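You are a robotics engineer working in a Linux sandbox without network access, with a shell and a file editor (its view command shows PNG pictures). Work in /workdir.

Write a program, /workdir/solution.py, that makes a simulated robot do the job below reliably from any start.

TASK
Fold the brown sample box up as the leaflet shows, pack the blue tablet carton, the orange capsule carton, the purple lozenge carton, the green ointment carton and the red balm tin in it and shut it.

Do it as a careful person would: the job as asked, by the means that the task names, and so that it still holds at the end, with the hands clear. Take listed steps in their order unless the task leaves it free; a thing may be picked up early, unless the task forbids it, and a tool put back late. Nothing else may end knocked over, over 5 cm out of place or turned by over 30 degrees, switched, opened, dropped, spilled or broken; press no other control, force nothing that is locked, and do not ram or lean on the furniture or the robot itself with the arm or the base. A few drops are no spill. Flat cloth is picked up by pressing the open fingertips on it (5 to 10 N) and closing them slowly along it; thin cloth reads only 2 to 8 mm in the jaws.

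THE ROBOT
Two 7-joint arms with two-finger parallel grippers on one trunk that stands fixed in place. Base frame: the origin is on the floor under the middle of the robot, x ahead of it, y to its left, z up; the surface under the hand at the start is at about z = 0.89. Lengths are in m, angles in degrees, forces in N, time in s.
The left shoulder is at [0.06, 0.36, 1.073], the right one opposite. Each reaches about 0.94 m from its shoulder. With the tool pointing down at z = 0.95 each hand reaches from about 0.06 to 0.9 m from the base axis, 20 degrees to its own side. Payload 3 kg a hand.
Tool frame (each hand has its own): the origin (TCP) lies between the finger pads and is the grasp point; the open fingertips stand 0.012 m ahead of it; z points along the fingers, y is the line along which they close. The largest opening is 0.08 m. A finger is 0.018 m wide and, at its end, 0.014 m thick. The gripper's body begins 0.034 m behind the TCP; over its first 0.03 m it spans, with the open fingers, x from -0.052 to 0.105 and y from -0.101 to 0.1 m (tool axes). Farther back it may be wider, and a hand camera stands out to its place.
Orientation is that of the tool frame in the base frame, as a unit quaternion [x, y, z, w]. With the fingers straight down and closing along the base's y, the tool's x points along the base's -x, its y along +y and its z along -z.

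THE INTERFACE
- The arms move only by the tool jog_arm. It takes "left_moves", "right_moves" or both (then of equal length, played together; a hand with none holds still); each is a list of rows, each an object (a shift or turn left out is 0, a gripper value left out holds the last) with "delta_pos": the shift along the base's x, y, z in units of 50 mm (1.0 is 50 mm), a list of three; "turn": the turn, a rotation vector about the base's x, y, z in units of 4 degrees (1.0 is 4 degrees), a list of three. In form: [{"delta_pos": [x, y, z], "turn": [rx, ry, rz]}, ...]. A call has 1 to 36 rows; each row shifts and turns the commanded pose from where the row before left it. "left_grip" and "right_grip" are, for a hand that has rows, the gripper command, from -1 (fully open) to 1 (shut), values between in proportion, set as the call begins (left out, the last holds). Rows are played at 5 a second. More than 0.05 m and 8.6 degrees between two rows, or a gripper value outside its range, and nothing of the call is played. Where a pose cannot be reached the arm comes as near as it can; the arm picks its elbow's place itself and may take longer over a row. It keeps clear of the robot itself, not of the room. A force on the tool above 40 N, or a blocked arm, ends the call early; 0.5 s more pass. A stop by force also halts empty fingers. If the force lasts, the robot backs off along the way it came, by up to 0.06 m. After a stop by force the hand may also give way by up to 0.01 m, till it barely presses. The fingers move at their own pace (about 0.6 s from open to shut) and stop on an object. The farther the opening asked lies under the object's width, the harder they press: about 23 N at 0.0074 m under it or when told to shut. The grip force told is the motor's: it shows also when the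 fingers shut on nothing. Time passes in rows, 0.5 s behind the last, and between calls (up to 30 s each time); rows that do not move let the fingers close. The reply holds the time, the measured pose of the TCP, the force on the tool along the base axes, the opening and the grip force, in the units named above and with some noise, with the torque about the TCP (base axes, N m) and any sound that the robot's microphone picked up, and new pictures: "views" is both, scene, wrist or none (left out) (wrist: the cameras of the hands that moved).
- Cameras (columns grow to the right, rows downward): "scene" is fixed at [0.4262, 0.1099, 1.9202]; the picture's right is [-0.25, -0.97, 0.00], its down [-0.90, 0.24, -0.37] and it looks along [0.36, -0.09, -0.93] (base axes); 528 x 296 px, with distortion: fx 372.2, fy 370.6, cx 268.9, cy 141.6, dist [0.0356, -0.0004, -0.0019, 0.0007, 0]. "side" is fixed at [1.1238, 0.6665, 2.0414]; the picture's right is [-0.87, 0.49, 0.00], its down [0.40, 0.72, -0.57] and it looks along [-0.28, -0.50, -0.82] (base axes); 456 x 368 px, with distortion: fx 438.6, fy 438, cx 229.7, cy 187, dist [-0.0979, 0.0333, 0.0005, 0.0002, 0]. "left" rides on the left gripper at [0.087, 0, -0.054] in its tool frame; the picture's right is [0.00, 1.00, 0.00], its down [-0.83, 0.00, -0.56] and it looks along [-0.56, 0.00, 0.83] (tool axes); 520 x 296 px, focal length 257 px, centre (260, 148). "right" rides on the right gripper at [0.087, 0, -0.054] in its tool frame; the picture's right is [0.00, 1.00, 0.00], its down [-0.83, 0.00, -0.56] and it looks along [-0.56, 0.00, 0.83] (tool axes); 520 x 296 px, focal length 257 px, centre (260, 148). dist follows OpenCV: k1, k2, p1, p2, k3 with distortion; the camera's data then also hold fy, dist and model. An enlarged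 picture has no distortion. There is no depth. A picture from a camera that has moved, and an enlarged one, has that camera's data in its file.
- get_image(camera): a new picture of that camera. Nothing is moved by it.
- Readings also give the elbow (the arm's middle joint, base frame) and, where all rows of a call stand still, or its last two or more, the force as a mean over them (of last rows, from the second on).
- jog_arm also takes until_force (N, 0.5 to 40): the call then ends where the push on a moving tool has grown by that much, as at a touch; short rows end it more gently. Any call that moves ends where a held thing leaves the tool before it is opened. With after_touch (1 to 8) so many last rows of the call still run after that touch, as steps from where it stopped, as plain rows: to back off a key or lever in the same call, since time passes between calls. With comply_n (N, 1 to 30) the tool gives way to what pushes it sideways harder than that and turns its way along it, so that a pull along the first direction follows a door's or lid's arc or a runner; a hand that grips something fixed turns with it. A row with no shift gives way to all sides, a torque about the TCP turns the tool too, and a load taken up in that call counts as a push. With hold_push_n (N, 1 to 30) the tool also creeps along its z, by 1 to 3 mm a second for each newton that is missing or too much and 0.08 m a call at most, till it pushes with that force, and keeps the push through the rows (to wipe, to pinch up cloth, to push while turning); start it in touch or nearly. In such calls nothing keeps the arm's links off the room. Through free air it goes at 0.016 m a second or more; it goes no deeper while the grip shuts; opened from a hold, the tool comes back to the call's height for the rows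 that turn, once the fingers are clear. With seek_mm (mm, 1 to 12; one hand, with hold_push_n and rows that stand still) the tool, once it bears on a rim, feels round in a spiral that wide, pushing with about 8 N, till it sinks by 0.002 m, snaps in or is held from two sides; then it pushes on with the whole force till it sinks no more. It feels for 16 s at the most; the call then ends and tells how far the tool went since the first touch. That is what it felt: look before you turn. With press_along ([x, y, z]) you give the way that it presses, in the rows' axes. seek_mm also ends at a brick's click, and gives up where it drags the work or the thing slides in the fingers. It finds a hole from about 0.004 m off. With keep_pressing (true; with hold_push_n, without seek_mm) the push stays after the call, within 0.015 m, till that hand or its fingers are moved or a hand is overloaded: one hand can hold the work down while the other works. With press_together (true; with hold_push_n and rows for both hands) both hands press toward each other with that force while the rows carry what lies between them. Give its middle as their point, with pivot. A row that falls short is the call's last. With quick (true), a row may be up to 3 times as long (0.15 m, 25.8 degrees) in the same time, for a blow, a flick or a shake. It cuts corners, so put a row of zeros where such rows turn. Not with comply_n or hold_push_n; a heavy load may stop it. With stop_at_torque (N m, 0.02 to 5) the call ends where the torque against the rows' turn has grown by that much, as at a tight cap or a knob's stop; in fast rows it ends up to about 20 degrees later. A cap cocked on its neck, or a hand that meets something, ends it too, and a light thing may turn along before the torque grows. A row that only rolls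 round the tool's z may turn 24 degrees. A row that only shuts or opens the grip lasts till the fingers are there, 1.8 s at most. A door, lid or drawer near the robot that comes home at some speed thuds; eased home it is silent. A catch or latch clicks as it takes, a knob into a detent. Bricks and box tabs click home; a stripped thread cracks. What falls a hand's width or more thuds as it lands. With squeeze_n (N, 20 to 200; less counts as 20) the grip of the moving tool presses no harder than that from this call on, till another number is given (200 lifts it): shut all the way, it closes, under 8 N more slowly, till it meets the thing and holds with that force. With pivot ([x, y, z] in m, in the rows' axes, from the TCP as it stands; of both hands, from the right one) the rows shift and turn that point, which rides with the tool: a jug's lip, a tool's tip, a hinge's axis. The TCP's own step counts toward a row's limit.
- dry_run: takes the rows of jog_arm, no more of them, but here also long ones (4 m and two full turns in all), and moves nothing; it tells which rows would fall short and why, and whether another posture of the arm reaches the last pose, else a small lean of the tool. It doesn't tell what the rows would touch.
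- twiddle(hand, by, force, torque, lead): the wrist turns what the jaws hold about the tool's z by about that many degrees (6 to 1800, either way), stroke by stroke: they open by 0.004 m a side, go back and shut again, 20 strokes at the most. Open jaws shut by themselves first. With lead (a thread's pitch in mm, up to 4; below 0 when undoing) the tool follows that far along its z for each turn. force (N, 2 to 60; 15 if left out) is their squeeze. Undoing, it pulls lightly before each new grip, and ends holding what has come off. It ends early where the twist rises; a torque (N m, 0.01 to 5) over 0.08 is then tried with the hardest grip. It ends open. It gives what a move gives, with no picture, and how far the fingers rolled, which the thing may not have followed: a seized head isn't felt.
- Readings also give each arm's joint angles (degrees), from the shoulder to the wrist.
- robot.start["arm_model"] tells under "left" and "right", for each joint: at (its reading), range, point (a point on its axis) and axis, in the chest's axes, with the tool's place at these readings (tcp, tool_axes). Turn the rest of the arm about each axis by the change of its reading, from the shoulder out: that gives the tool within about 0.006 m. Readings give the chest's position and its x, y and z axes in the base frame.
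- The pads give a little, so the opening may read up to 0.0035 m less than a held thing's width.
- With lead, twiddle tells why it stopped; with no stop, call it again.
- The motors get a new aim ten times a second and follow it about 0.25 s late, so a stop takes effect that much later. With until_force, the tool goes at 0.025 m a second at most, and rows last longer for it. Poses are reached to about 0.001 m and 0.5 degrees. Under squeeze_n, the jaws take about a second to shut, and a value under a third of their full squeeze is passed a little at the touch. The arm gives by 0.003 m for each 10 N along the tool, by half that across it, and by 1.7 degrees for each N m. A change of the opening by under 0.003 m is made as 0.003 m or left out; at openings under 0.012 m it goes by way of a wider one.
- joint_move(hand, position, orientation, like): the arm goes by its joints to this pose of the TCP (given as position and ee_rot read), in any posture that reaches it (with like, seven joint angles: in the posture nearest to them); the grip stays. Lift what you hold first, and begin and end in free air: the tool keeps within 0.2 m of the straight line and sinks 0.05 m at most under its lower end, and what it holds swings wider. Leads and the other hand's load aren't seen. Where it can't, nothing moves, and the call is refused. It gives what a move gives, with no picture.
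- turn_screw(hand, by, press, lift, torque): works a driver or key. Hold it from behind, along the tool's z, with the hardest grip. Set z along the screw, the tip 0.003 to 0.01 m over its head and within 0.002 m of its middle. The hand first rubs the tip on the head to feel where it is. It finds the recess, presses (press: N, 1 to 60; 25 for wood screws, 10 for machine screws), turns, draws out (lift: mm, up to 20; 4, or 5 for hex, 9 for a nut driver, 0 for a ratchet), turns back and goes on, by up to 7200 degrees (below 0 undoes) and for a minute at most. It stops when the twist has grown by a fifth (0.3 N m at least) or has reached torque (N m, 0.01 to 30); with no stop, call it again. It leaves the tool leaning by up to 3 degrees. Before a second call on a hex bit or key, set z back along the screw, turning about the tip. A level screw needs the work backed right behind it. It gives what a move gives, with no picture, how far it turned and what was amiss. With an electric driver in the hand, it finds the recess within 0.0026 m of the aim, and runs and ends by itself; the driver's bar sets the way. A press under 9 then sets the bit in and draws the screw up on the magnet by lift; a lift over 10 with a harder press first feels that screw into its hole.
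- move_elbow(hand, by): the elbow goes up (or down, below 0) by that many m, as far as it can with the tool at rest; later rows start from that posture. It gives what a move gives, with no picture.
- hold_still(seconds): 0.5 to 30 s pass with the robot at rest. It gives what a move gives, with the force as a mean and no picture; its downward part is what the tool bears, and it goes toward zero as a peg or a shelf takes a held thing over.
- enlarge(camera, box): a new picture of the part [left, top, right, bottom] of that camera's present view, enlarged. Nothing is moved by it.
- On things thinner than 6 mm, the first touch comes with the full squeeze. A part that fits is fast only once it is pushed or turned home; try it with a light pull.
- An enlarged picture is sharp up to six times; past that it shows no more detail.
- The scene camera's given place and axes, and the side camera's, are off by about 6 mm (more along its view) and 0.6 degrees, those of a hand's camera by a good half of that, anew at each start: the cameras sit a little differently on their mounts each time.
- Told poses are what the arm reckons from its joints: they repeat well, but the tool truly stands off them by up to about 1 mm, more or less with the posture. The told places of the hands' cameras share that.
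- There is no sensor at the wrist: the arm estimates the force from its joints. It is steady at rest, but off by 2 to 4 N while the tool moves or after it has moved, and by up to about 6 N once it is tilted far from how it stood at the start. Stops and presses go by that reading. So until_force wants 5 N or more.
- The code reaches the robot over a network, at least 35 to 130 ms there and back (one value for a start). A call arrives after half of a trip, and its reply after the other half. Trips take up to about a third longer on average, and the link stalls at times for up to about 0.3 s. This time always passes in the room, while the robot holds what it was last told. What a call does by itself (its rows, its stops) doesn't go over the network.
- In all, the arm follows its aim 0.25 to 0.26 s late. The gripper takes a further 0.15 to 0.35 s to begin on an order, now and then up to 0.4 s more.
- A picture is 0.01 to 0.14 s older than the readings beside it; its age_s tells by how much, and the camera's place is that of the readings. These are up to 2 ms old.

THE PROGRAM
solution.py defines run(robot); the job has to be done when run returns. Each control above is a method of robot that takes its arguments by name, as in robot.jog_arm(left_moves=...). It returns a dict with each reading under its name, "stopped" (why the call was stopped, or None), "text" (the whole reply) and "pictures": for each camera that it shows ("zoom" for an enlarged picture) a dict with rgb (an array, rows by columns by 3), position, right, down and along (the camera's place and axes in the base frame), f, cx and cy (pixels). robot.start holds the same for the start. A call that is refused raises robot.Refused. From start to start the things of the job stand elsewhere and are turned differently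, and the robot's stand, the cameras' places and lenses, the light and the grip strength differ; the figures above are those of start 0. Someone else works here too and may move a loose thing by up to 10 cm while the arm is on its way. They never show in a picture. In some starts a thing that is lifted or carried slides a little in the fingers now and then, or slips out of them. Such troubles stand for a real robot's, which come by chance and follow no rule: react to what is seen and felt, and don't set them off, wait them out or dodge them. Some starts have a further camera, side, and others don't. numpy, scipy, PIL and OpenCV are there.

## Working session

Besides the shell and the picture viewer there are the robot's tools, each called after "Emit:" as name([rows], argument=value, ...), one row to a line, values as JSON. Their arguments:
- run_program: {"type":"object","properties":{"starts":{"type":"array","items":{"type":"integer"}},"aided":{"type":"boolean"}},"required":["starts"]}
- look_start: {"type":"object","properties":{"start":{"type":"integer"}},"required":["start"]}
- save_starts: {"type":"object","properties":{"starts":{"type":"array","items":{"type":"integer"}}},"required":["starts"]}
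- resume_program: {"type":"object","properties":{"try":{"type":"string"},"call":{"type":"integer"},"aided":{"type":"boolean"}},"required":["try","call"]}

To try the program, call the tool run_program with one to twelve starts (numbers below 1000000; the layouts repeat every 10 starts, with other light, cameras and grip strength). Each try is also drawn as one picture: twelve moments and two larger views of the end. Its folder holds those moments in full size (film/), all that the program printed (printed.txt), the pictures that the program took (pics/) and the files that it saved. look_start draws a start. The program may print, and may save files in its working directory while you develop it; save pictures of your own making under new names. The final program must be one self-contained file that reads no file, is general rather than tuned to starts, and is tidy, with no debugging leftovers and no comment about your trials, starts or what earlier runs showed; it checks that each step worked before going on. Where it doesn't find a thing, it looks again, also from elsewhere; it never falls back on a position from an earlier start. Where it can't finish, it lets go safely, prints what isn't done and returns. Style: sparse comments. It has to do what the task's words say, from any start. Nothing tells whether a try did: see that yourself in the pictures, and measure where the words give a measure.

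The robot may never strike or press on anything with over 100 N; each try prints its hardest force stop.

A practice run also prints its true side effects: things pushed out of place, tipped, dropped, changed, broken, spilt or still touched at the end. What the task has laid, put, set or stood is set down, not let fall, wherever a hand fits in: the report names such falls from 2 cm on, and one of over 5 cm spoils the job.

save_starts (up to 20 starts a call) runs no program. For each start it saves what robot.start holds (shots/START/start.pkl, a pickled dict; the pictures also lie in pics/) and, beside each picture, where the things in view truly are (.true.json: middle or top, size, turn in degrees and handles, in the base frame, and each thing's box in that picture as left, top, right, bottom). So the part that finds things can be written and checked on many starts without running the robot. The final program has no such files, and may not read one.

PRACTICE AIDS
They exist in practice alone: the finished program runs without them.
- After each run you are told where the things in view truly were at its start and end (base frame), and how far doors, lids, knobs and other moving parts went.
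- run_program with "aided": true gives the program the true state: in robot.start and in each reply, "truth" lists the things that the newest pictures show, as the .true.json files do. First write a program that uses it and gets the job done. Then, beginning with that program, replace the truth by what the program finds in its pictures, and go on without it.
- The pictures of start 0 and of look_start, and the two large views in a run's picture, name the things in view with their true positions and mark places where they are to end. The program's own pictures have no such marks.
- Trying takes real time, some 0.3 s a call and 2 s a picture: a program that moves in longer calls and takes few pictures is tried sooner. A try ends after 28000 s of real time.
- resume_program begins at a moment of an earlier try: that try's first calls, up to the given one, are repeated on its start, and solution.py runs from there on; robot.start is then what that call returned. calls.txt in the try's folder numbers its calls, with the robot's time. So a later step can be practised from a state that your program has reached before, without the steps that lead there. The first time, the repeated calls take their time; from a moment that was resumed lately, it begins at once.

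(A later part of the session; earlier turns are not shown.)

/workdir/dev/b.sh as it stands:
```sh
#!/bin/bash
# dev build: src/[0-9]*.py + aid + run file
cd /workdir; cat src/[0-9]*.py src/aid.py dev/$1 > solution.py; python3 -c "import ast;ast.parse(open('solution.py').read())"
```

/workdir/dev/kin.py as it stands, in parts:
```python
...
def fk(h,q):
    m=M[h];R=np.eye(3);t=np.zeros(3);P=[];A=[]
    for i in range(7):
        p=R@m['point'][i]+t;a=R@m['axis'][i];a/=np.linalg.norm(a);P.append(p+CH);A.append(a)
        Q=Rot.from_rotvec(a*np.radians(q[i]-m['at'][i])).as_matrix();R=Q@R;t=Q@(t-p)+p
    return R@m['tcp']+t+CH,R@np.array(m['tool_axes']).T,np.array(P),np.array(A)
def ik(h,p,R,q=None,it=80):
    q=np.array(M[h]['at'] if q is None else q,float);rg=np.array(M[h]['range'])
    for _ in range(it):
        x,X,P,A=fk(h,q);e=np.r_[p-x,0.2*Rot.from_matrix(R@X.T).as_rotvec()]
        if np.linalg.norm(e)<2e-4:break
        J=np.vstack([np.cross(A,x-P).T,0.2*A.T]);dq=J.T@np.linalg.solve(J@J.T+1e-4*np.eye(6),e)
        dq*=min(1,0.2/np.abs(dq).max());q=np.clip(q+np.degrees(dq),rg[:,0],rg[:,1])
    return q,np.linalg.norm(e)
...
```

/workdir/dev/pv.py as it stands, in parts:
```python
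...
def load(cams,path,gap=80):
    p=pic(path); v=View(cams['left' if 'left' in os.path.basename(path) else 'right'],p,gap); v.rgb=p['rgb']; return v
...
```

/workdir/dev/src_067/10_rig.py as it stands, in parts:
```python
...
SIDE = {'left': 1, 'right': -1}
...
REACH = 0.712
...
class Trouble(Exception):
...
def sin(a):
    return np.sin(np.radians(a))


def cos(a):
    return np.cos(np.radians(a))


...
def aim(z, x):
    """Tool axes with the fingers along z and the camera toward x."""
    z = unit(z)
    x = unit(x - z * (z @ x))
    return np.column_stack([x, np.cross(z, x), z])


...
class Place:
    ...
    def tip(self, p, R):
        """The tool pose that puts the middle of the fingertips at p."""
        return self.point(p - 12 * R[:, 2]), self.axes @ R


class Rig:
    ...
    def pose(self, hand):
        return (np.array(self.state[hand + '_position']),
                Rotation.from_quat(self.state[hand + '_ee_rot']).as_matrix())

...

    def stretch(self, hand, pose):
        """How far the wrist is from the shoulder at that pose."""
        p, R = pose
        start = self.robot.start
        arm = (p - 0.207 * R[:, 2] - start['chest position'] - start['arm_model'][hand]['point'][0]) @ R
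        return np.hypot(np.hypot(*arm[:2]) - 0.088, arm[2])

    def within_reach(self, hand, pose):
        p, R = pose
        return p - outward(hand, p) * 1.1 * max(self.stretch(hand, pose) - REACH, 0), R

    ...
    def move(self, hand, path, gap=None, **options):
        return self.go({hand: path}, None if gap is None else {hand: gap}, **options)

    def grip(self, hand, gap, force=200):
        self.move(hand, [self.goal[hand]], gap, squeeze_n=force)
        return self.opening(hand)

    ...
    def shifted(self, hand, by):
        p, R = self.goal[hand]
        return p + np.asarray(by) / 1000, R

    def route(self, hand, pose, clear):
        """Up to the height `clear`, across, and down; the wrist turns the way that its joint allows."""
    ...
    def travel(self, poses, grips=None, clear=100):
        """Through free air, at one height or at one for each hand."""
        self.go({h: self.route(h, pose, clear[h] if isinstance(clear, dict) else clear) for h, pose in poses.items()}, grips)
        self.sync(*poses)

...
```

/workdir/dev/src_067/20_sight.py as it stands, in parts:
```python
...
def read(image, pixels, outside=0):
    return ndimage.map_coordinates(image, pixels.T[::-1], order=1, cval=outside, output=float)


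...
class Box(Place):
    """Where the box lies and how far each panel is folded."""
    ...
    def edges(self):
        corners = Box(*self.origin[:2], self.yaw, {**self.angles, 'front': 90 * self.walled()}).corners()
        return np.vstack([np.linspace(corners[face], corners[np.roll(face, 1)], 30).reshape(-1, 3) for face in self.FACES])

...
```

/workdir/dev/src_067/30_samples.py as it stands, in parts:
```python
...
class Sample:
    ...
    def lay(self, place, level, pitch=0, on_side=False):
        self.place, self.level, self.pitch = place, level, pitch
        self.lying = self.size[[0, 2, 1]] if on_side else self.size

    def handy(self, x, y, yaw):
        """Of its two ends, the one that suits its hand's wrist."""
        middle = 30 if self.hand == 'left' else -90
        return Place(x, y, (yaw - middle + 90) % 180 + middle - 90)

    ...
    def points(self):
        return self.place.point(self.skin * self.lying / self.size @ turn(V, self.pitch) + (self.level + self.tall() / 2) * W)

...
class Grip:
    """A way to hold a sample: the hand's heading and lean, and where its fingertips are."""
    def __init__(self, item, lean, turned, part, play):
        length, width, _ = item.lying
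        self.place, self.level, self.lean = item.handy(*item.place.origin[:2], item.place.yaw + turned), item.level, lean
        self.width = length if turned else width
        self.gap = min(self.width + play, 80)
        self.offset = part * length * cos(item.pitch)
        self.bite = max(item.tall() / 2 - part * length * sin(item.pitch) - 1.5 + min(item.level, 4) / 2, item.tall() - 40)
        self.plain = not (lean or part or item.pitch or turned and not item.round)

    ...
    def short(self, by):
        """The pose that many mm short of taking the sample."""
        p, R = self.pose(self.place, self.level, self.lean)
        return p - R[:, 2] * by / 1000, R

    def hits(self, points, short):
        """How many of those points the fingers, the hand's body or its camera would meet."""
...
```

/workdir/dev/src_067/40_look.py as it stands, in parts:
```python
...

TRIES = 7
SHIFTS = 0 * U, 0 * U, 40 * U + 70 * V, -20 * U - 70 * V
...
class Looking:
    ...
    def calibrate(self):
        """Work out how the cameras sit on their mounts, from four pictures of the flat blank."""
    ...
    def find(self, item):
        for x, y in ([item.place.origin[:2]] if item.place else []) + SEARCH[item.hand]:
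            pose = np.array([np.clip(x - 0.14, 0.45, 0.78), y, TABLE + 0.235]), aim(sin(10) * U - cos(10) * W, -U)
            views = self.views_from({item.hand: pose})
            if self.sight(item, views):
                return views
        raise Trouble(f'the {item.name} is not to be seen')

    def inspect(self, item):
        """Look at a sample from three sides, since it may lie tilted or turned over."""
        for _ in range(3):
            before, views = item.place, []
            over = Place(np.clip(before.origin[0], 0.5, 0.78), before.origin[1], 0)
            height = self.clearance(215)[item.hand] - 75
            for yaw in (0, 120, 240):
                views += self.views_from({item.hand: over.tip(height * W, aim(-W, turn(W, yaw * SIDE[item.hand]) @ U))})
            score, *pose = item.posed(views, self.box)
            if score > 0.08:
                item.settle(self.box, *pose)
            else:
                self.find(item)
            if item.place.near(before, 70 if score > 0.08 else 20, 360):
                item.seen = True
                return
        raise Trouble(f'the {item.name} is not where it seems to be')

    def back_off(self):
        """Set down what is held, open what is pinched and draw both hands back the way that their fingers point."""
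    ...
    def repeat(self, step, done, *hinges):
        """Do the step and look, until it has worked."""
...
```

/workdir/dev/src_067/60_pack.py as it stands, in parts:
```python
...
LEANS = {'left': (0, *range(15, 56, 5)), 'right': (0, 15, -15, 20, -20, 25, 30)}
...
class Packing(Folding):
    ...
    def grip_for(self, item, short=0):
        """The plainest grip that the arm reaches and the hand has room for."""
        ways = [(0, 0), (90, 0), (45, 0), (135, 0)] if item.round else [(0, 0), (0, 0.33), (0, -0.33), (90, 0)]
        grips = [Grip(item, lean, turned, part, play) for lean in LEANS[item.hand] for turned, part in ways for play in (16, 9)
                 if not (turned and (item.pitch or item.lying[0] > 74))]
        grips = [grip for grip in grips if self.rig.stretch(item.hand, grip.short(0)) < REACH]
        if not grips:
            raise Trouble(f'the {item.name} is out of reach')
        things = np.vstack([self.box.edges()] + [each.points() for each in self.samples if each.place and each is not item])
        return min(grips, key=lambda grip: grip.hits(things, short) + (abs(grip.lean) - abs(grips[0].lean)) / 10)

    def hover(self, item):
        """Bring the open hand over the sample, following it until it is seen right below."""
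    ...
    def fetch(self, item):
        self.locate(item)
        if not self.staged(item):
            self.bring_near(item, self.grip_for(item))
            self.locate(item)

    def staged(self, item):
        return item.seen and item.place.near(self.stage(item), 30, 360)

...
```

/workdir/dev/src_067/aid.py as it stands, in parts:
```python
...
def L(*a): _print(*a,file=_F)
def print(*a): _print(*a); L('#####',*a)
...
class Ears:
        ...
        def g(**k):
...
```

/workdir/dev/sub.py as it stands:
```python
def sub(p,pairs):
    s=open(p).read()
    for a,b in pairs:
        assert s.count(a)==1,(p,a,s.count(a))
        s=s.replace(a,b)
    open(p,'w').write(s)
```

```bash
cd /workdir && for r in runs/06[4-9]* runs/07*; do [ -f $r/log.txt ] && grep -B2 '^#####' $r/log.txt | grep -v '^--' | python3 -c "
import sys,re
out=[]
for l in sys.stdin:
    if l.startswith('#####') and 'folded, packed' not in l: out.append(l[20:60].strip())
print('$r',out)
"; done | cut -c1-330; cat dev/r7.py; cat dev/lib.py | head -40
```

```text
runs/064_start90 ['stopped in row 1 (right hand): the force']
runs/064_start91 ['the edge of the near side is not where i', 'stopped in row 5 (left hand): the force']
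runs/064_start92 []
runs/064_start93 []
runs/064_start94 ['the arm does not reach that far']
runs/064_start95 []
runs/064_start96 ['stopped in row 1 (right hand): the force', 'stopped in row 1 (right hand): the force', 'stopped in row 9 (right hand): the held']
runs/064_start97 ['stopped in row 8 (left hand): the held t']
runs/064_start98 ['stopped in row 5 (right hand): the force', 'the box is not where it was', 'the box is not where it was', 'the box is not where it was', 'the box is not where it was', 'the box is not where it was', 'the box is not where it was']
runs/064_start99 ['stopped in row 3 (right hand): the force', 'the edge of the near side is not where i']
runs/065_start100 ['the blue tablet carton is not between th', 'the box is not where it was']
runs/065_start101 []
runs/065_start102 []
runs/065_start103 []
runs/065_start104 ['stopped in row 1 (left hand): the force']
runs/065_start105 []
runs/065_start106 ['the orange capsule carton is not between']
runs/065_start107 ['the green ointment carton is not between']
runs/065_start108 []
runs/065_start109 ['the edge of the far side is not where it', 'stopped in row 1 (left hand): the force', 'stopped in row 14 (left hand): the held']
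runs/066_start110 ['stopped in row 3 (left hand): the held t', 'een ointment carton [137. -28.   0.]', 'forced', 'FORCED lid with flap outside']
runs/066_start111 ['stopped in row 1 (left hand): the held t', 'ue tablet carton [-36. -62.   0.]', 'forced', 'ange capsule carton [   8. -108.    0.]', 'forced', 'een ointment carton [ 74. -28.   0.]', 'forced', 'stopped in row 1 (left hand): the held t', 'the green ointment carton is not between', 'stopped in row 5 (left hand)
runs/066_start112 ['stopped in row 1 (right hand): the force', 'rple lozenge carton [ 78. -10.   0.]', 'forced', 'd balm tin [ 49. -89.   0.]', 'forced', 'k', 'FORCED lid with flap outside']
runs/066_start113 ['ue tablet carton [-36. -31.   0.]', 'forced', 'the green ointment carton is not between', 'FORCED abort of the lid']
runs/066_start114 ['ue tablet carton [-36. -78.   0.]', 'forced', 'ange capsule carton [  8. -38.   0.]', 'forced', 'een ointment carton [143. -28.   0.]', 'forced', 'the box is not where it was', 'FORCED lid with flap outside']
runs/066_start115 ['rple lozenge carton [ 68. -10.   0.]', 'forced', 'k', 'FORCED abort of the lid']
runs/066_start116 ['ue tablet carton [-36. -41.   0.]', 'forced', 'ange capsule carton [   8. -102.    0.]', 'forced', 'FORCED abort of the lid']
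runs/066_start117 ['ange capsule carton [  8. -85.   0.]', 'forced', 'rple lozenge carton [137. -10.   0.]', 'forced', 'FORCED abort of the lid']
runs/066_start118 ['ue tablet carton [-36. -52.   0.]', 'forced', 'rple lozenge carton [ 78. -10.   0.]', 'forced', 'the green ointment carton is not between', 'een ointment carton [ 60. -28.   0.]', 'forced', 'd balm tin [ 49. -46.   0.]', 'forced', 'k']
runs/066_start119 ['the edge of the far wing is not where it', 'ange capsule carton [  8. -64.   0.]', 'forced', 'een ointment carton [140. -28.   0.]', 'forced', 'FORCED lid with flap outside']
runs/072_start225 ['the green ointment carton is not between']
runs/072_start236 ['the box is not where it was', 'the box is not where it was']
runs/072_start237 ['stopped in row 15 (left hand): the held']
runs/072_start243 ['stopped in row 3 (right hand): the force', 'stopped in row 7 (left hand): the held t', 'stopped in row 1 (right hand): the held']
runs/072_start244 ['stopped in row 1 (left hand): the force']
runs/072_start251 []
runs/072_start266 ['the purple lozenge carton is not between', 'stopped in row 7 (left hand): the held t', 'the arm does not reach that far', 'the arm does not reach that far', 'the arm does not reach that far', 'the arm does not reach that far', 'the arm does not reach that far', 'd not work in 7 tries. Not done: finding']
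runs/072_start267 ['the purple lozenge carton is not between']
runs/072_start279 []
runs/072_start280 ['stopped in row 1 (left hand): the force']
runs/072_start291 ['stopped in row 1 (right hand): the force', 'stopped in row 1 (right hand): the force', 'stopped in row 1 (right hand): the force']
runs/072_start293 ['stopped in row 5 (right hand): the force', 'stopped in row 5 (left hand): the force']
_rng=[None]
def _R(s):
    if _rng[0] is None: _rng[0]=np.random.default_rng(int(abs(s.rig.robot.start['left_position'][0])*1e5)+7)
    return _rng[0]
_carry=Packing.carry
def _c(s,item,grip,start,end):
    n=getattr(item,'_drops',0)
    if s.box.holds(end) and not s.box.holds(start):
        item._drops=n+1
        if n<1 and _R(s).random()<(0.5 if item.hand=='left' else 0.3):
            u,v,_=item.spots[0]; half=item.size[0]/2
            d=_R(s).uniform(-half-8,half+8)
            at=[96+d,v,0] if item.hand=='left' else [u,-71+d,0]
            spot=Place(*s.box.point(at)[:2],end.yaw+_R(s).uniform(-8,8))
            _carry(s,item,grip,start,spot)
            L('##### FORCED drop',item.name,np.round(at))
            s.rig.grip(item.hand,grip.width+16)
            item.place=Place(*(spot.origin[:2]+_R(s).normal(0,0.02,2)),spot.yaw)
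            raise Slipped('forced')
    _carry(s,item,grip,start,end)
Packing.carry=_c
_shut=Folding.shut_lid
def _sl(s):
    if _R(s).random()<0.4:
        L('##### FORCED lid back')
        rig,box=s.rig,s.box
        def against(angle, off=0):
            hinge, along, out = lid_axes(angle)
            return box.tip(hinge + (45 + angle) * along - (1.5 + off + 9 * sin(angle)) * out, leaning('left', 0))
        s.hold_wall(against(box.lid(), 25), 70)
        rig.move('left', [against(a) for a in np.linspace(box.lid(), 8, 12)], step=10)
        rig.wait(_R(s).uniform(0.5,3))
        rig.move('left', [against(a,10) for a in np.linspace(8,45,5)]+[against(45, 70)], step=10)
        s.release('right'); s.look('back','lid')
    _shut(s)
Packing.shut_lid=_sl
_wait=Rig.wait
def _w(s,seconds):
    f=_sys._getframe(1); j=_J[0]
    _wait(s,seconds)
    if f.f_code.co_name=='tuck_lid_in' and seconds==5 and not hasattr(j,'_ab'):
        j._ab=1; r=_R(j).random()
        if r<0.25: raise Trouble('FORCED abort of the lid')
        if r<0.5:
            cup,ahead=f.f_locals['cupping'],f.f_locals['ahead']
            s.move('right',[f.f_locals['pinning'](-6)],step=4); s.move('right',[ahead(-150,90)],step=12)
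            s.move('left',[cup(a) for a in range(152,181,2)],step=3); _wait(s,10)
            j.box.angles.update(back=88, lid=92, flap=88)
            s.grip('left',80); j.let_go('left')
            raise Trouble('FORCED lid with flap outside')
Rig.wait=_w
import numpy as np, json, pickle
from PIL import Image
from scipy.spatial.transform import Rotation as Rot
np.set_printoptions(suppress=True, precision=4, linewidth=200)
TABLE=0.89
def unit(v):
    v=np.asarray(v,float); return v/np.linalg.norm(v)
def frame(z,x):
    z=unit(z); x=np.asarray(x,float); x=unit(x-z*(x@z))
    return np.column_stack([x,np.cross(z,x),z])
def rot(axis,deg): return Rot.from_rotvec(unit(axis)*np.radians(deg)).as_matrix()
class Dev:
    def __init__(s,robot):
        s.robot=robot; s.r=robot.start; s.T={}; s.n=0; s.note(s.r); s.cmd={h:s.pose(h) for h in('left','right')}
    def note(s,r):
        for t in r.get('truth') or []: s.T[t['name'].replace('brown sample box ','')]=t
        if 'left_position' in r: s.r=r
        return r
    def pose(s,h): return np.array(s.r[h+'_position']),Rot.from_quat(s.r[h+'_ee_rot']).as_matrix()
    def F(s,h): return np.array(s.r[h+'_contact_force'])
    def rows(s,h,path,step=0.04,ang=8.0):
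        p,R=s.cmd[h]; out=[]
        for q,Q in path:
            q=p if q is None else np.asarray(q,float); Q=R if Q is None else Q
            w=Rot.from_matrix(Q@R.T).as_rotvec(degrees=True)
            n=int(max(1,np.ceil(np.linalg.norm(q-p)/step),np.ceil(np.linalg.norm(w)/ang)))
            out+=[{'delta_pos':((q-p)/n/0.05).tolist(),'turn':(w/n/4).tolist()}]*n
            p,R=q,Q
        return out
    def go(s,left=None,right=None,step=0.04,ang=8.0,**kw):
        rw={h:s.rows(h,p,step,ang) for h,p in (('left',left),('right',right)) if p}
        n=max(map(len,rw.values()))
        for h in rw: rw[h]=rw[h]+[{'delta_pos':[0,0,0]}]*(n-len(rw[h]))
        for i in range(0,n,36):
            r=s.note(s.robot.jog_arm(**{h+'_moves':v[i:i+36] for h,v in rw.items()},**kw))
            if r['stopped']:
                print('  stopped:',r['stopped'][:110])
                for h in rw: s.cmd[h]=s.pose(h)
                if 'as was asked' not in r['stopped']: s.fb('STOP'); raise SystemError('stop')
                break
```

```bash
cd /workdir && python3 - <<'E'
import sys; sys.path.insert(0,'dev')
from sub import sub
sub('src/30_samples.py',[
("""        middle = 30 if self.hand == 'left' else -90
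""","""        middle = max(60 + np.degrees(np.arctan2(y - 0.36, x - 0.06)), 30) if self.hand == 'left' else -90
"""),
("self.width = length if turned else width","self.width = length if turned == 90 else width")])
sub('src/60_pack.py',[
('''        """The plainest grip that the arm reaches and the hand has room for."""
        ways = [(0, 0), (90, 0), (45, 0), (135, 0)] if item.round else [(0, 0), (0, 0.33), (0, -0.33), (90, 0)]
        grips = [Grip(item, lean, turned, part, play) for lean in LEANS[item.hand] for turned, part in ways for play in (16, 9)
                 if not (turned and (item.pitch or item.lying[0] > 74))]
        grips = [grip for grip in grips if self.rig.stretch(item.hand, grip.short(0)) < REACH]
        if not grips:
            raise Trouble(f'the {item.name} is out of reach')
        things = np.vstack([self.box.edges()] + [each.points() for each in self.samples if each.place and each is not item])
        return min(grips, key=lambda grip: grip.hits(things, short) + (abs(grip.lean) - abs(grips[0].lean)) / 10)
''','''        """The plainest grip that the arm reaches and the hand has room for; at need one askew, which turns the sample."""
        things = np.vstack([self.box.edges()] + [each.points() for each in self.samples if each.place and each is not item])
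        square = [(0, 0), (90, 0), (45, 0), (135, 0)] if item.round else [(0, 0), (0, 0.33), (0, -0.33), (90, 0)]
        square = [(turned, part, play) for turned, part in square for play in (16, 9)
                  if not (turned and (item.pitch or item.lying[0] > 74))]
        for ways in [square] + [[(skew, 0, 16 + skew), (-skew, 0, 16 + skew)] for skew in (15, 30, 45)]:
            grips = [Grip(item, lean, *way) for lean in LEANS[item.hand] for way in ways]
            grips = [grip for grip in grips if self.rig.stretch(item.hand, grip.short(0)) < REACH]
            if grips:
                return min(grips, key=lambda grip: grip.hits(things, short) + (abs(grip.lean) - abs(grips[0].lean)) / 10)
        raise Trouble(f'the {item.name} is out of reach')
''')])
sub('src/40_look.py',[("TRIES = 7","TRIES = 9"),
("for yaw in (0, 120, 240):","for yaw in (0, 120, 240) if before.origin[0] < 0.83 else (110, 180, 250):")])
E
cat > dev/t27.py <<'E'
import sys,pickle; sys.path.insert(0,'dev')
import kin
exec(''.join(open(f).read() for f in sorted(__import__('glob').glob('src/[0-9]*.py'))))
from multiprocessing import Pool
class R: start=pickle.load(open('shots/0/start.pkl','rb'))
def job(a):
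    name,x,y=a
    J=Packing(R); J.box=Box(0.5,-0.9,0); it=[s for s in J.samples if s.colour==name][0]; out=[]
    for yaw in range(-90,90,15):
        it.lay(it.handy(x,y,yaw),4)
        try: g=J.grip_for(it)
        except Trouble: out.append('   ---   '); continue
        h=it.hand; q=np.array([0,5,-5,114,59,80,61.]); p,Q,_,_=kin.fk(h,q); J.rig.goal[h]=(p,Q); worst=0
        path=J.rig.route(h,g.short(70),110)[::2]+[J.rig.within_reach(h,g.short(70)),g.short(25),g.short(0)]
        for p,Q in path: q,e=kin.ik(h,p,Q,q,25); worst=max(worst,e)
        sk=round((g.place.yaw-it.place.yaw+90)%180-90)
        out.append('%3d/%2d%s'%(sk,g.lean,'   ' if worst<0.002 and q[6]>-208 else ' 7 ' if worst<0.002 else ' XX'))
    return '%-6s %.2f %5.2f '%a+''.join(out)
if __name__=='__main__':
    print(' '*18+''.join('%6d   '%y for y in range(-90,90,15)))
    A=[(n,x,y) for n in ('green','purple') for x in (0.7,0.82,0.88,0.95,1.02) for y in (0.15,0.33,0.5)]+[('blue',x,y) for x in (0.6,0.8,0.88) for y in (-0.45,-0.3,-0.1)]
    for l in Pool(2).imap(job,A): print(l,flush=True)
E
time python3 dev/t27.py
```

```text
                     -90      -75      -60      -45      -30      -15        0       15       30       45       60       75   
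green  0.70  0.15   0/ 0     0/ 0     0/ 0     0/ 0     0/ 0     0/ 0     0/ 0     0/ 0     0/ 0     0/ 0     0/ 0     0/ 0   
green  0.70  0.33   0/ 0     0/ 0     0/ 0     0/ 0     0/ 0     0/ 0     0/ 0     0/ 0     0/ 0     0/ 0     0/ 0     0/ 0   
green  0.70  0.50   0/ 0     0/ 0     0/ 0     0/ 0     0/ 0     0/ 0     0/ 0     0/ 0     0/ 0     0/ 0     0/ 0     0/ 0   
green  0.82  0.15   0/ 0     0/ 0     0/ 0     0/ 0     0/ 0     0/ 0     0/ 0     0/ 0     0/ 0     0/ 0     0/ 0     0/ 0   
green  0.82  0.33   0/ 0     0/ 0     0/ 0     0/ 0     0/ 0     0/ 0     0/ 0     0/ 0     0/ 0     0/ 0     0/ 0     0/ 0   
green  0.82  0.50   0/ 0     0/ 0     0/ 0     0/ 0     0/ 0     0/ 0     0/ 0     0/ 0     0/ 0     0/ 0     0/ 0     0/ 0   
green  0.88  0.15 -45/30    45/15    30/15    15/15     0/15     0/15     0/15     0/15     0/15     0/20   -15/30   -30/30   
green  0.88  0.33 -30/15    45/15 7  30/15 7   0/ 0     0/ 0     0/ 0     0/ 0     0/ 0     0/ 0     0/15     0/15     0/40   
green  0.88  0.50 -15/25   -30/25    45/15    30/15    15/15     0/15     0/15     0/15     0/15     0/15     0/15     0/20   
green  0.95  0.15    ---    45/45    30/45    15/45     0/30     0/25     0/30     0/35     0/45   -30/50   -45/50      ---   
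green  0.95  0.33 -45/50    45/35 XX 30/35 XX 15/35 XX  0/25 XX  0/20     0/20     0/20     0/25     0/35   -15/50   -30/50   
green  0.95  0.50 -45/45      ---    45/40 7  30/40 7  15/40 7   0/25 XX  0/25     0/25     0/25     0/30     0/50   -30/45   
green  1.02  0.15    ---      ---      ---      ---      ---      ---      ---      ---      ---      ---      ---      ---   
green  1.02  0.33    ---      ---      ---      ---      ---     0/55 7   0/50     0/55      ---      ---      ---      ---   
green  1.02  0.50    ---      ---      ---      ---      ---      ---      ---      ---      ---      ---      ---      ---   
purple 0.70  0.15   0/ 0     0/ 0     0/ 0     0/ 0     0/ 0     0/ 0     0/ 0     0/ 0     0/ 0     0/ 0     0/ 0     0/ 0   
purple 0.70  0.33   0/ 0     0/ 0     0/ 0     0/ 0     0/ 0     0/ 0     0/ 0     0/ 0     0/ 0     0/ 0     0/ 0     0/ 0   
purple 0.70  0.50   0/ 0     0/ 0     0/ 0     0/ 0     0/ 0     0/ 0     0/ 0     0/ 0     0/ 0     0/ 0     0/ 0     0/ 0   
purple 0.82  0.15   0/ 0     0/ 0     0/ 0     0/ 0     0/ 0     0/ 0     0/ 0     0/ 0     0/ 0     0/ 0     0/ 0     0/ 0   
purple 0.82  0.33   0/ 0     0/ 0     0/ 0     0/ 0     0/ 0     0/ 0     0/ 0     0/ 0     0/ 0     0/ 0     0/ 0     0/ 0   
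purple 0.82  0.50   0/ 0     0/ 0     0/ 0     0/ 0     0/ 0     0/ 0     0/ 0     0/ 0     0/ 0     0/ 0     0/ 0     0/ 0   
purple 0.88  0.15 -90/15   -90/20   -90/20   -90/30     0/15     0/15     0/15     0/15     0/15     0/25   -90/15   -90/15   
purple 0.88  0.33 -90/15   -90/15   -90/15    90/15     0/15 7   0/15     0/15     0/15     0/15     0/15     0/15   -90/15   
purple 0.88  0.50 -90/15   -90/15   -90/15   -90/15   -90/15     0/15     0/15     0/15     0/15     0/15     0/15   -90/15   
purple 0.95  0.15 -90/40   -90/50    30/45    15/45     0/35     0/30     0/30     0/35     0/50   -30/50   -90/45   -90/40   
purple 0.95  0.33 -90/30   -90/30   -90/35   -90/50     0/25 XX  0/25     0/20     0/25     0/30     0/40   -90/35 XX-90/30   
purple 0.95  0.50 -90/35   -90/35   -90/35   -90/45    15/40 7   0/30 XX  0/25     0/25     0/30     0/35     0/55   -90/40 7 
purple 1.02  0.15    ---      ---      ---      ---      ---      ---      ---      ---      ---      ---      ---      ---   
purple 1.02  0.33    ---      ---      ---      ---      ---      ---      ---      ---      ---      ---      ---      ---   
purple 1.02  0.50    ---      ---      ---      ---      ---      ---      ---      ---      ---      ---      ---      ---   
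blue   0.60 -0.45   0/ 0     0/ 0     0/ 0     0/ 0     0/ 0     0/ 0     0/ 0     0/ 0     0/ 0     0/ 0     0/ 0     0/ 0   
blue   0.60 -0.30   0/ 0     0/ 0     0/ 0     0/ 0     0/ 0     0/ 0     0/ 0     0/ 0     0/ 0     0/ 0     0/ 0     0/ 0   
blue   0.60 -0.10   0/ 0     0/ 0     0/ 0     0/ 0     0/ 0     0/ 0     0/ 0     0/ 0     0/ 0     0/ 0     0/ 0     0/ 0   
blue   0.80 -0.45   0/ 0     0/ 0     0/ 0     0/ 0     0/ 0     0/ 0     0/ 0     0/ 0     0/ 0     0/ 0     0/ 0     0/ 0   
blue   0.80 -0.30   0/ 0     0/ 0     0/ 0     0/ 0     0/ 0     0/ 0     0/ 0     0/ 0     0/ 0     0/ 0     0/ 0     0/ 0   
blue   0.80 -0.10   0/ 0     0/ 0     0/ 0     0/ 0     0/ 0     0/ 0     0/ 0     0/ 0     0/ 0     0/ 0     0/ 0     0/ 0   
blue   0.88 -0.45 -90/-15   -90/-15     0/15     0/15     0/15     0/15     0/-15     0/-15   -90/15   -90/15   -90/15   -90/15   
blue   0.88 -0.30 -90/-15   -90/-15     0/15     0/15     0/15     0/15     0/-15     0/-15     0/-15   -90/15   -90/15   -90/15   
blue   0.88 -0.10 -90/-20   -90/-20   -90/-20   -90/-20     0/20     0/15     0/-15     0/-15     0/-15     0/-15     0/-20   -90/25   
real	0m10.496s
user	0m18.718s
sys	0m0.277s
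```

```bash
cd /workdir && python3 - <<'E'
import sys; sys.path.insert(0,'dev')
from sub import sub
sub('src/10_rig.py',[
('''    def stretch(self, hand, pose):
        """How far the wrist is from the shoulder at that pose."""
        p, R = pose
        start = self.robot.start
        arm = (p - 0.207 * R[:, 2] - start['chest position'] - start['arm_model'][hand]['point'][0]) @ R
        return np.hypot(np.hypot(*arm[:2]) - 0.088, arm[2])
''','''    def arm(self, hand, pose):
        """From the shoulder to the wrist at that pose, in the tool's axes."""
        p, R = pose
        start = self.robot.start
        return (p - 0.207 * R[:, 2] - start['chest position'] - start['arm_model'][hand]['point'][0]) @ R

    def stretch(self, hand, pose):
        x, y, z = self.arm(hand, pose)
        return np.hypot(np.hypot(x, y) - 0.088, z)

    def reaches(self, hand, pose):
        """Whether the arm is long enough and its last joint turns far enough."""
        x, y, _ = self.arm(hand, pose)
        return self.stretch(hand, pose) < REACH and not -90 < SIDE[hand] * np.degrees(np.arctan2(y, x)) < -33
''')])
sub('src/60_pack.py',[("if self.rig.stretch(item.hand, grip.short(0)) < REACH]","if self.rig.reaches(item.hand, grip.short(0))]")])
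E
python3 dev/t27.py | grep -v '0.70\|0.82\|0.60\|0.80'; cat dev/t24.py | head -40
```

```text
                     -90      -75      -60      -45      -30      -15        0       15       30       45       60       75   
green  0.88  0.15 -45/30    45/15    30/15    15/15     0/15     0/15     0/15     0/15     0/15     0/20   -15/30   -30/30   
green  0.88  0.33 -30/15    45/15 7  30/15 7   0/ 0     0/ 0     0/ 0     0/ 0     0/ 0     0/ 0     0/15     0/15     0/40   
green  0.88  0.50 -15/25   -30/25    45/15    30/15    15/15     0/15     0/15     0/15     0/15     0/15     0/15     0/20   
green  0.95  0.15    ---    45/45    30/45    15/45     0/30     0/25     0/30     0/35     0/45   -30/50   -45/50      ---   
green  0.95  0.33 -45/50      ---    45/30    30/30    15/30     0/20     0/20     0/20     0/25     0/35   -15/50   -30/50   
green  0.95  0.50 -45/45      ---      ---    45/35    30/35     0/25 XX  0/25     0/25     0/25     0/30     0/50   -30/45   
green  1.02  0.15    ---      ---      ---      ---      ---      ---      ---      ---      ---      ---      ---      ---   
green  1.02  0.33    ---      ---      ---      ---      ---     0/55 7   0/50     0/55      ---      ---      ---      ---   
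green  1.02  0.50    ---      ---      ---      ---      ---      ---      ---      ---      ---      ---      ---      ---   
purple 0.88  0.15 -90/15   -90/20   -90/20   -90/30     0/15     0/15     0/15     0/15     0/15     0/25   -90/15   -90/15   
purple 0.88  0.33 -90/15   -90/15   -90/15    90/15     0/15 7   0/15     0/15     0/15     0/15     0/15     0/15   -90/15   
purple 0.88  0.50 -90/15   -90/15   -90/15   -90/15   -90/15     0/15     0/15     0/15     0/15     0/15     0/15   -90/15   
purple 0.95  0.15 -90/40   -90/50    30/45    15/45     0/35     0/30     0/30     0/35     0/50   -30/50   -90/45   -90/40   
purple 0.95  0.33 -90/30   -90/30   -90/35   -90/50    15/30     0/25     0/20     0/25     0/30     0/40   -15/50   -90/30   
purple 0.95  0.50 -90/35   -90/35   -90/35   -90/45    30/35     0/30 XX  0/25     0/25     0/30     0/35     0/55   -30/45   
purple 1.02  0.15    ---      ---      ---      ---      ---      ---      ---      ---      ---      ---      ---      ---   
purple 1.02  0.33    ---      ---      ---      ---      ---      ---      ---      ---      ---      ---      ---      ---   
purple 1.02  0.50    ---      ---      ---      ---      ---      ---      ---      ---      ---      ---      ---      ---   
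blue   0.88 -0.45 -90/-15   -90/-15     0/15     0/15     0/15     0/15     0/-15     0/-15   -90/15   -90/15   -90/15   -90/15   
blue   0.88 -0.30 -90/-15   -90/-15     0/15     0/15     0/15     0/15     0/-15     0/-15     0/-15   -90/15   -90/15   -90/15   
blue   0.88 -0.10 -90/-20   -90/-20   -90/-20   -90/-20     0/20     0/15     0/-15     0/-15     0/-15     0/-15     0/-20   -90/25   
import sys,re; sys.path.insert(0,'dev')
from t20 import *
def layout(k):
    T={}
    for d in (k,k+10):
        for f in glob.glob(f'shots/{d}/**/*.true.json',recursive=True):
            j=json.load(open(f))
            for t in (j if isinstance(j,list) else j.get('things',[])): T.setdefault(t['name'],t)
    return T
LAY=[layout(k) for k in range(10)]
RUNS=sorted(os.path.basename(r) for p in ('052','053','054','058','064','065','066','067','068') for r in glob.glob(f'runs/{p}_*'))
def cams(run):
    P=pn.pics(run); box,C=state(run,12)
    for h in HANDS:
        C[h].white=None; C[h].balanced(pic([f for n,f in sorted(P.items()) if h in os.path.basename(f)][0])['rgb'])
    return P,box,C
def firsts(run):
    """first find picture of each hand"""
    out={}
    for l in open(f'runs/{run}/log.txt'):
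        if re.search(r't=\d+ find',l) and 'PIC' in l: out.setdefault(l.split()[4],int(l.split()[0]))
    return out
if __name__=='__main__':
    for run in RUNS:
        P,box,C=cams(run); F=firsts(run); T=LAY[int(run[-1])]; s=run
        for h in HANDS:
            rgb=pic([f for n,f in sorted(P.items()) if h in os.path.basename(f)][0])['rgb']
            v=load(C,P[F[h]]); s+=' |%s clip%3.0f%%'%(C[h].white[0]/C[h].white[2]//.01/100,100*np.mean(rgb.max(2)>250))
            for it in samples():
                if it.hand!=h or it.round: continue
                t=T[it.name]; best=None
                for yaw in (t['yaw'],t['yaw']+180):
                    pl=Place(*t['centre'][:2],yaw)
                    px=v.project(pl.point([(u*it.size[0],w*it.size[1],4+it.size[2]) for u in np.linspace(-.4,.4,30) for w in np.linspace(0,.4,5)]))
                    sat=read(v.saturation,px); k=sat>np.percentile(sat,30)
                    hue=np.median(v.hue[px[k,1].astype(int).clip(0,591),px[k,0].astype(int).clip(0,1039)])
                    if best is None or np.median(sat)>best[1]: best=hue,np.median(sat)
                s+=' %s %3.0f %.2f'%(it.colour[:3],*best)
        print(s,flush=True)
```

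```bash
cd /workdir && cat > dev/r8.py <<'E'
def run(robot):
    s=Packing(robot); rng=np.random.default_rng(int(abs(robot.start['left_position'][0])*1e5)+3)
    s.calibrate(); left=[it for it in s.samples if it.hand=='left']
    for it in left: s.find(it)
    for it in left:
        s.hover(it); g=s.grip_for(it); L_,W_,_=it.size; side=rng.choice([-1,1]); far=rng.uniform(35,75)
        pose=lambda v,w:it.place.tip(np.array([-0.33*L_,v,w+9*sin(g.lean)]),aim(sin(g.lean)*U-cos(g.lean)*W,U))
        v0=side*(W_/2+19)
        try:
            s.rig.travel({'left':pose(v0,70)},{'left':0},80)
            s.rig.move('left',[pose(v0,10),pose(v0-side*far,10)],step=5,until_force=10)
            s.rig.move('left',[s.rig.within_reach('left',s.rig.shifted('left',70*W))])
        except Trouble as t: print('poke',t); s.back_off()
        it.upset=bool(rng.random()<0.6)
        L('##### FORCED poke',it.name,side,round(far))
        try: s.repeat(lambda:s.fetch(it),lambda:s.staged(it))
        except Trouble as t: print('FAILED',t); s.back_off()
    print('end')
E
dev/b.sh r8.py
```

```text
(no output)
```

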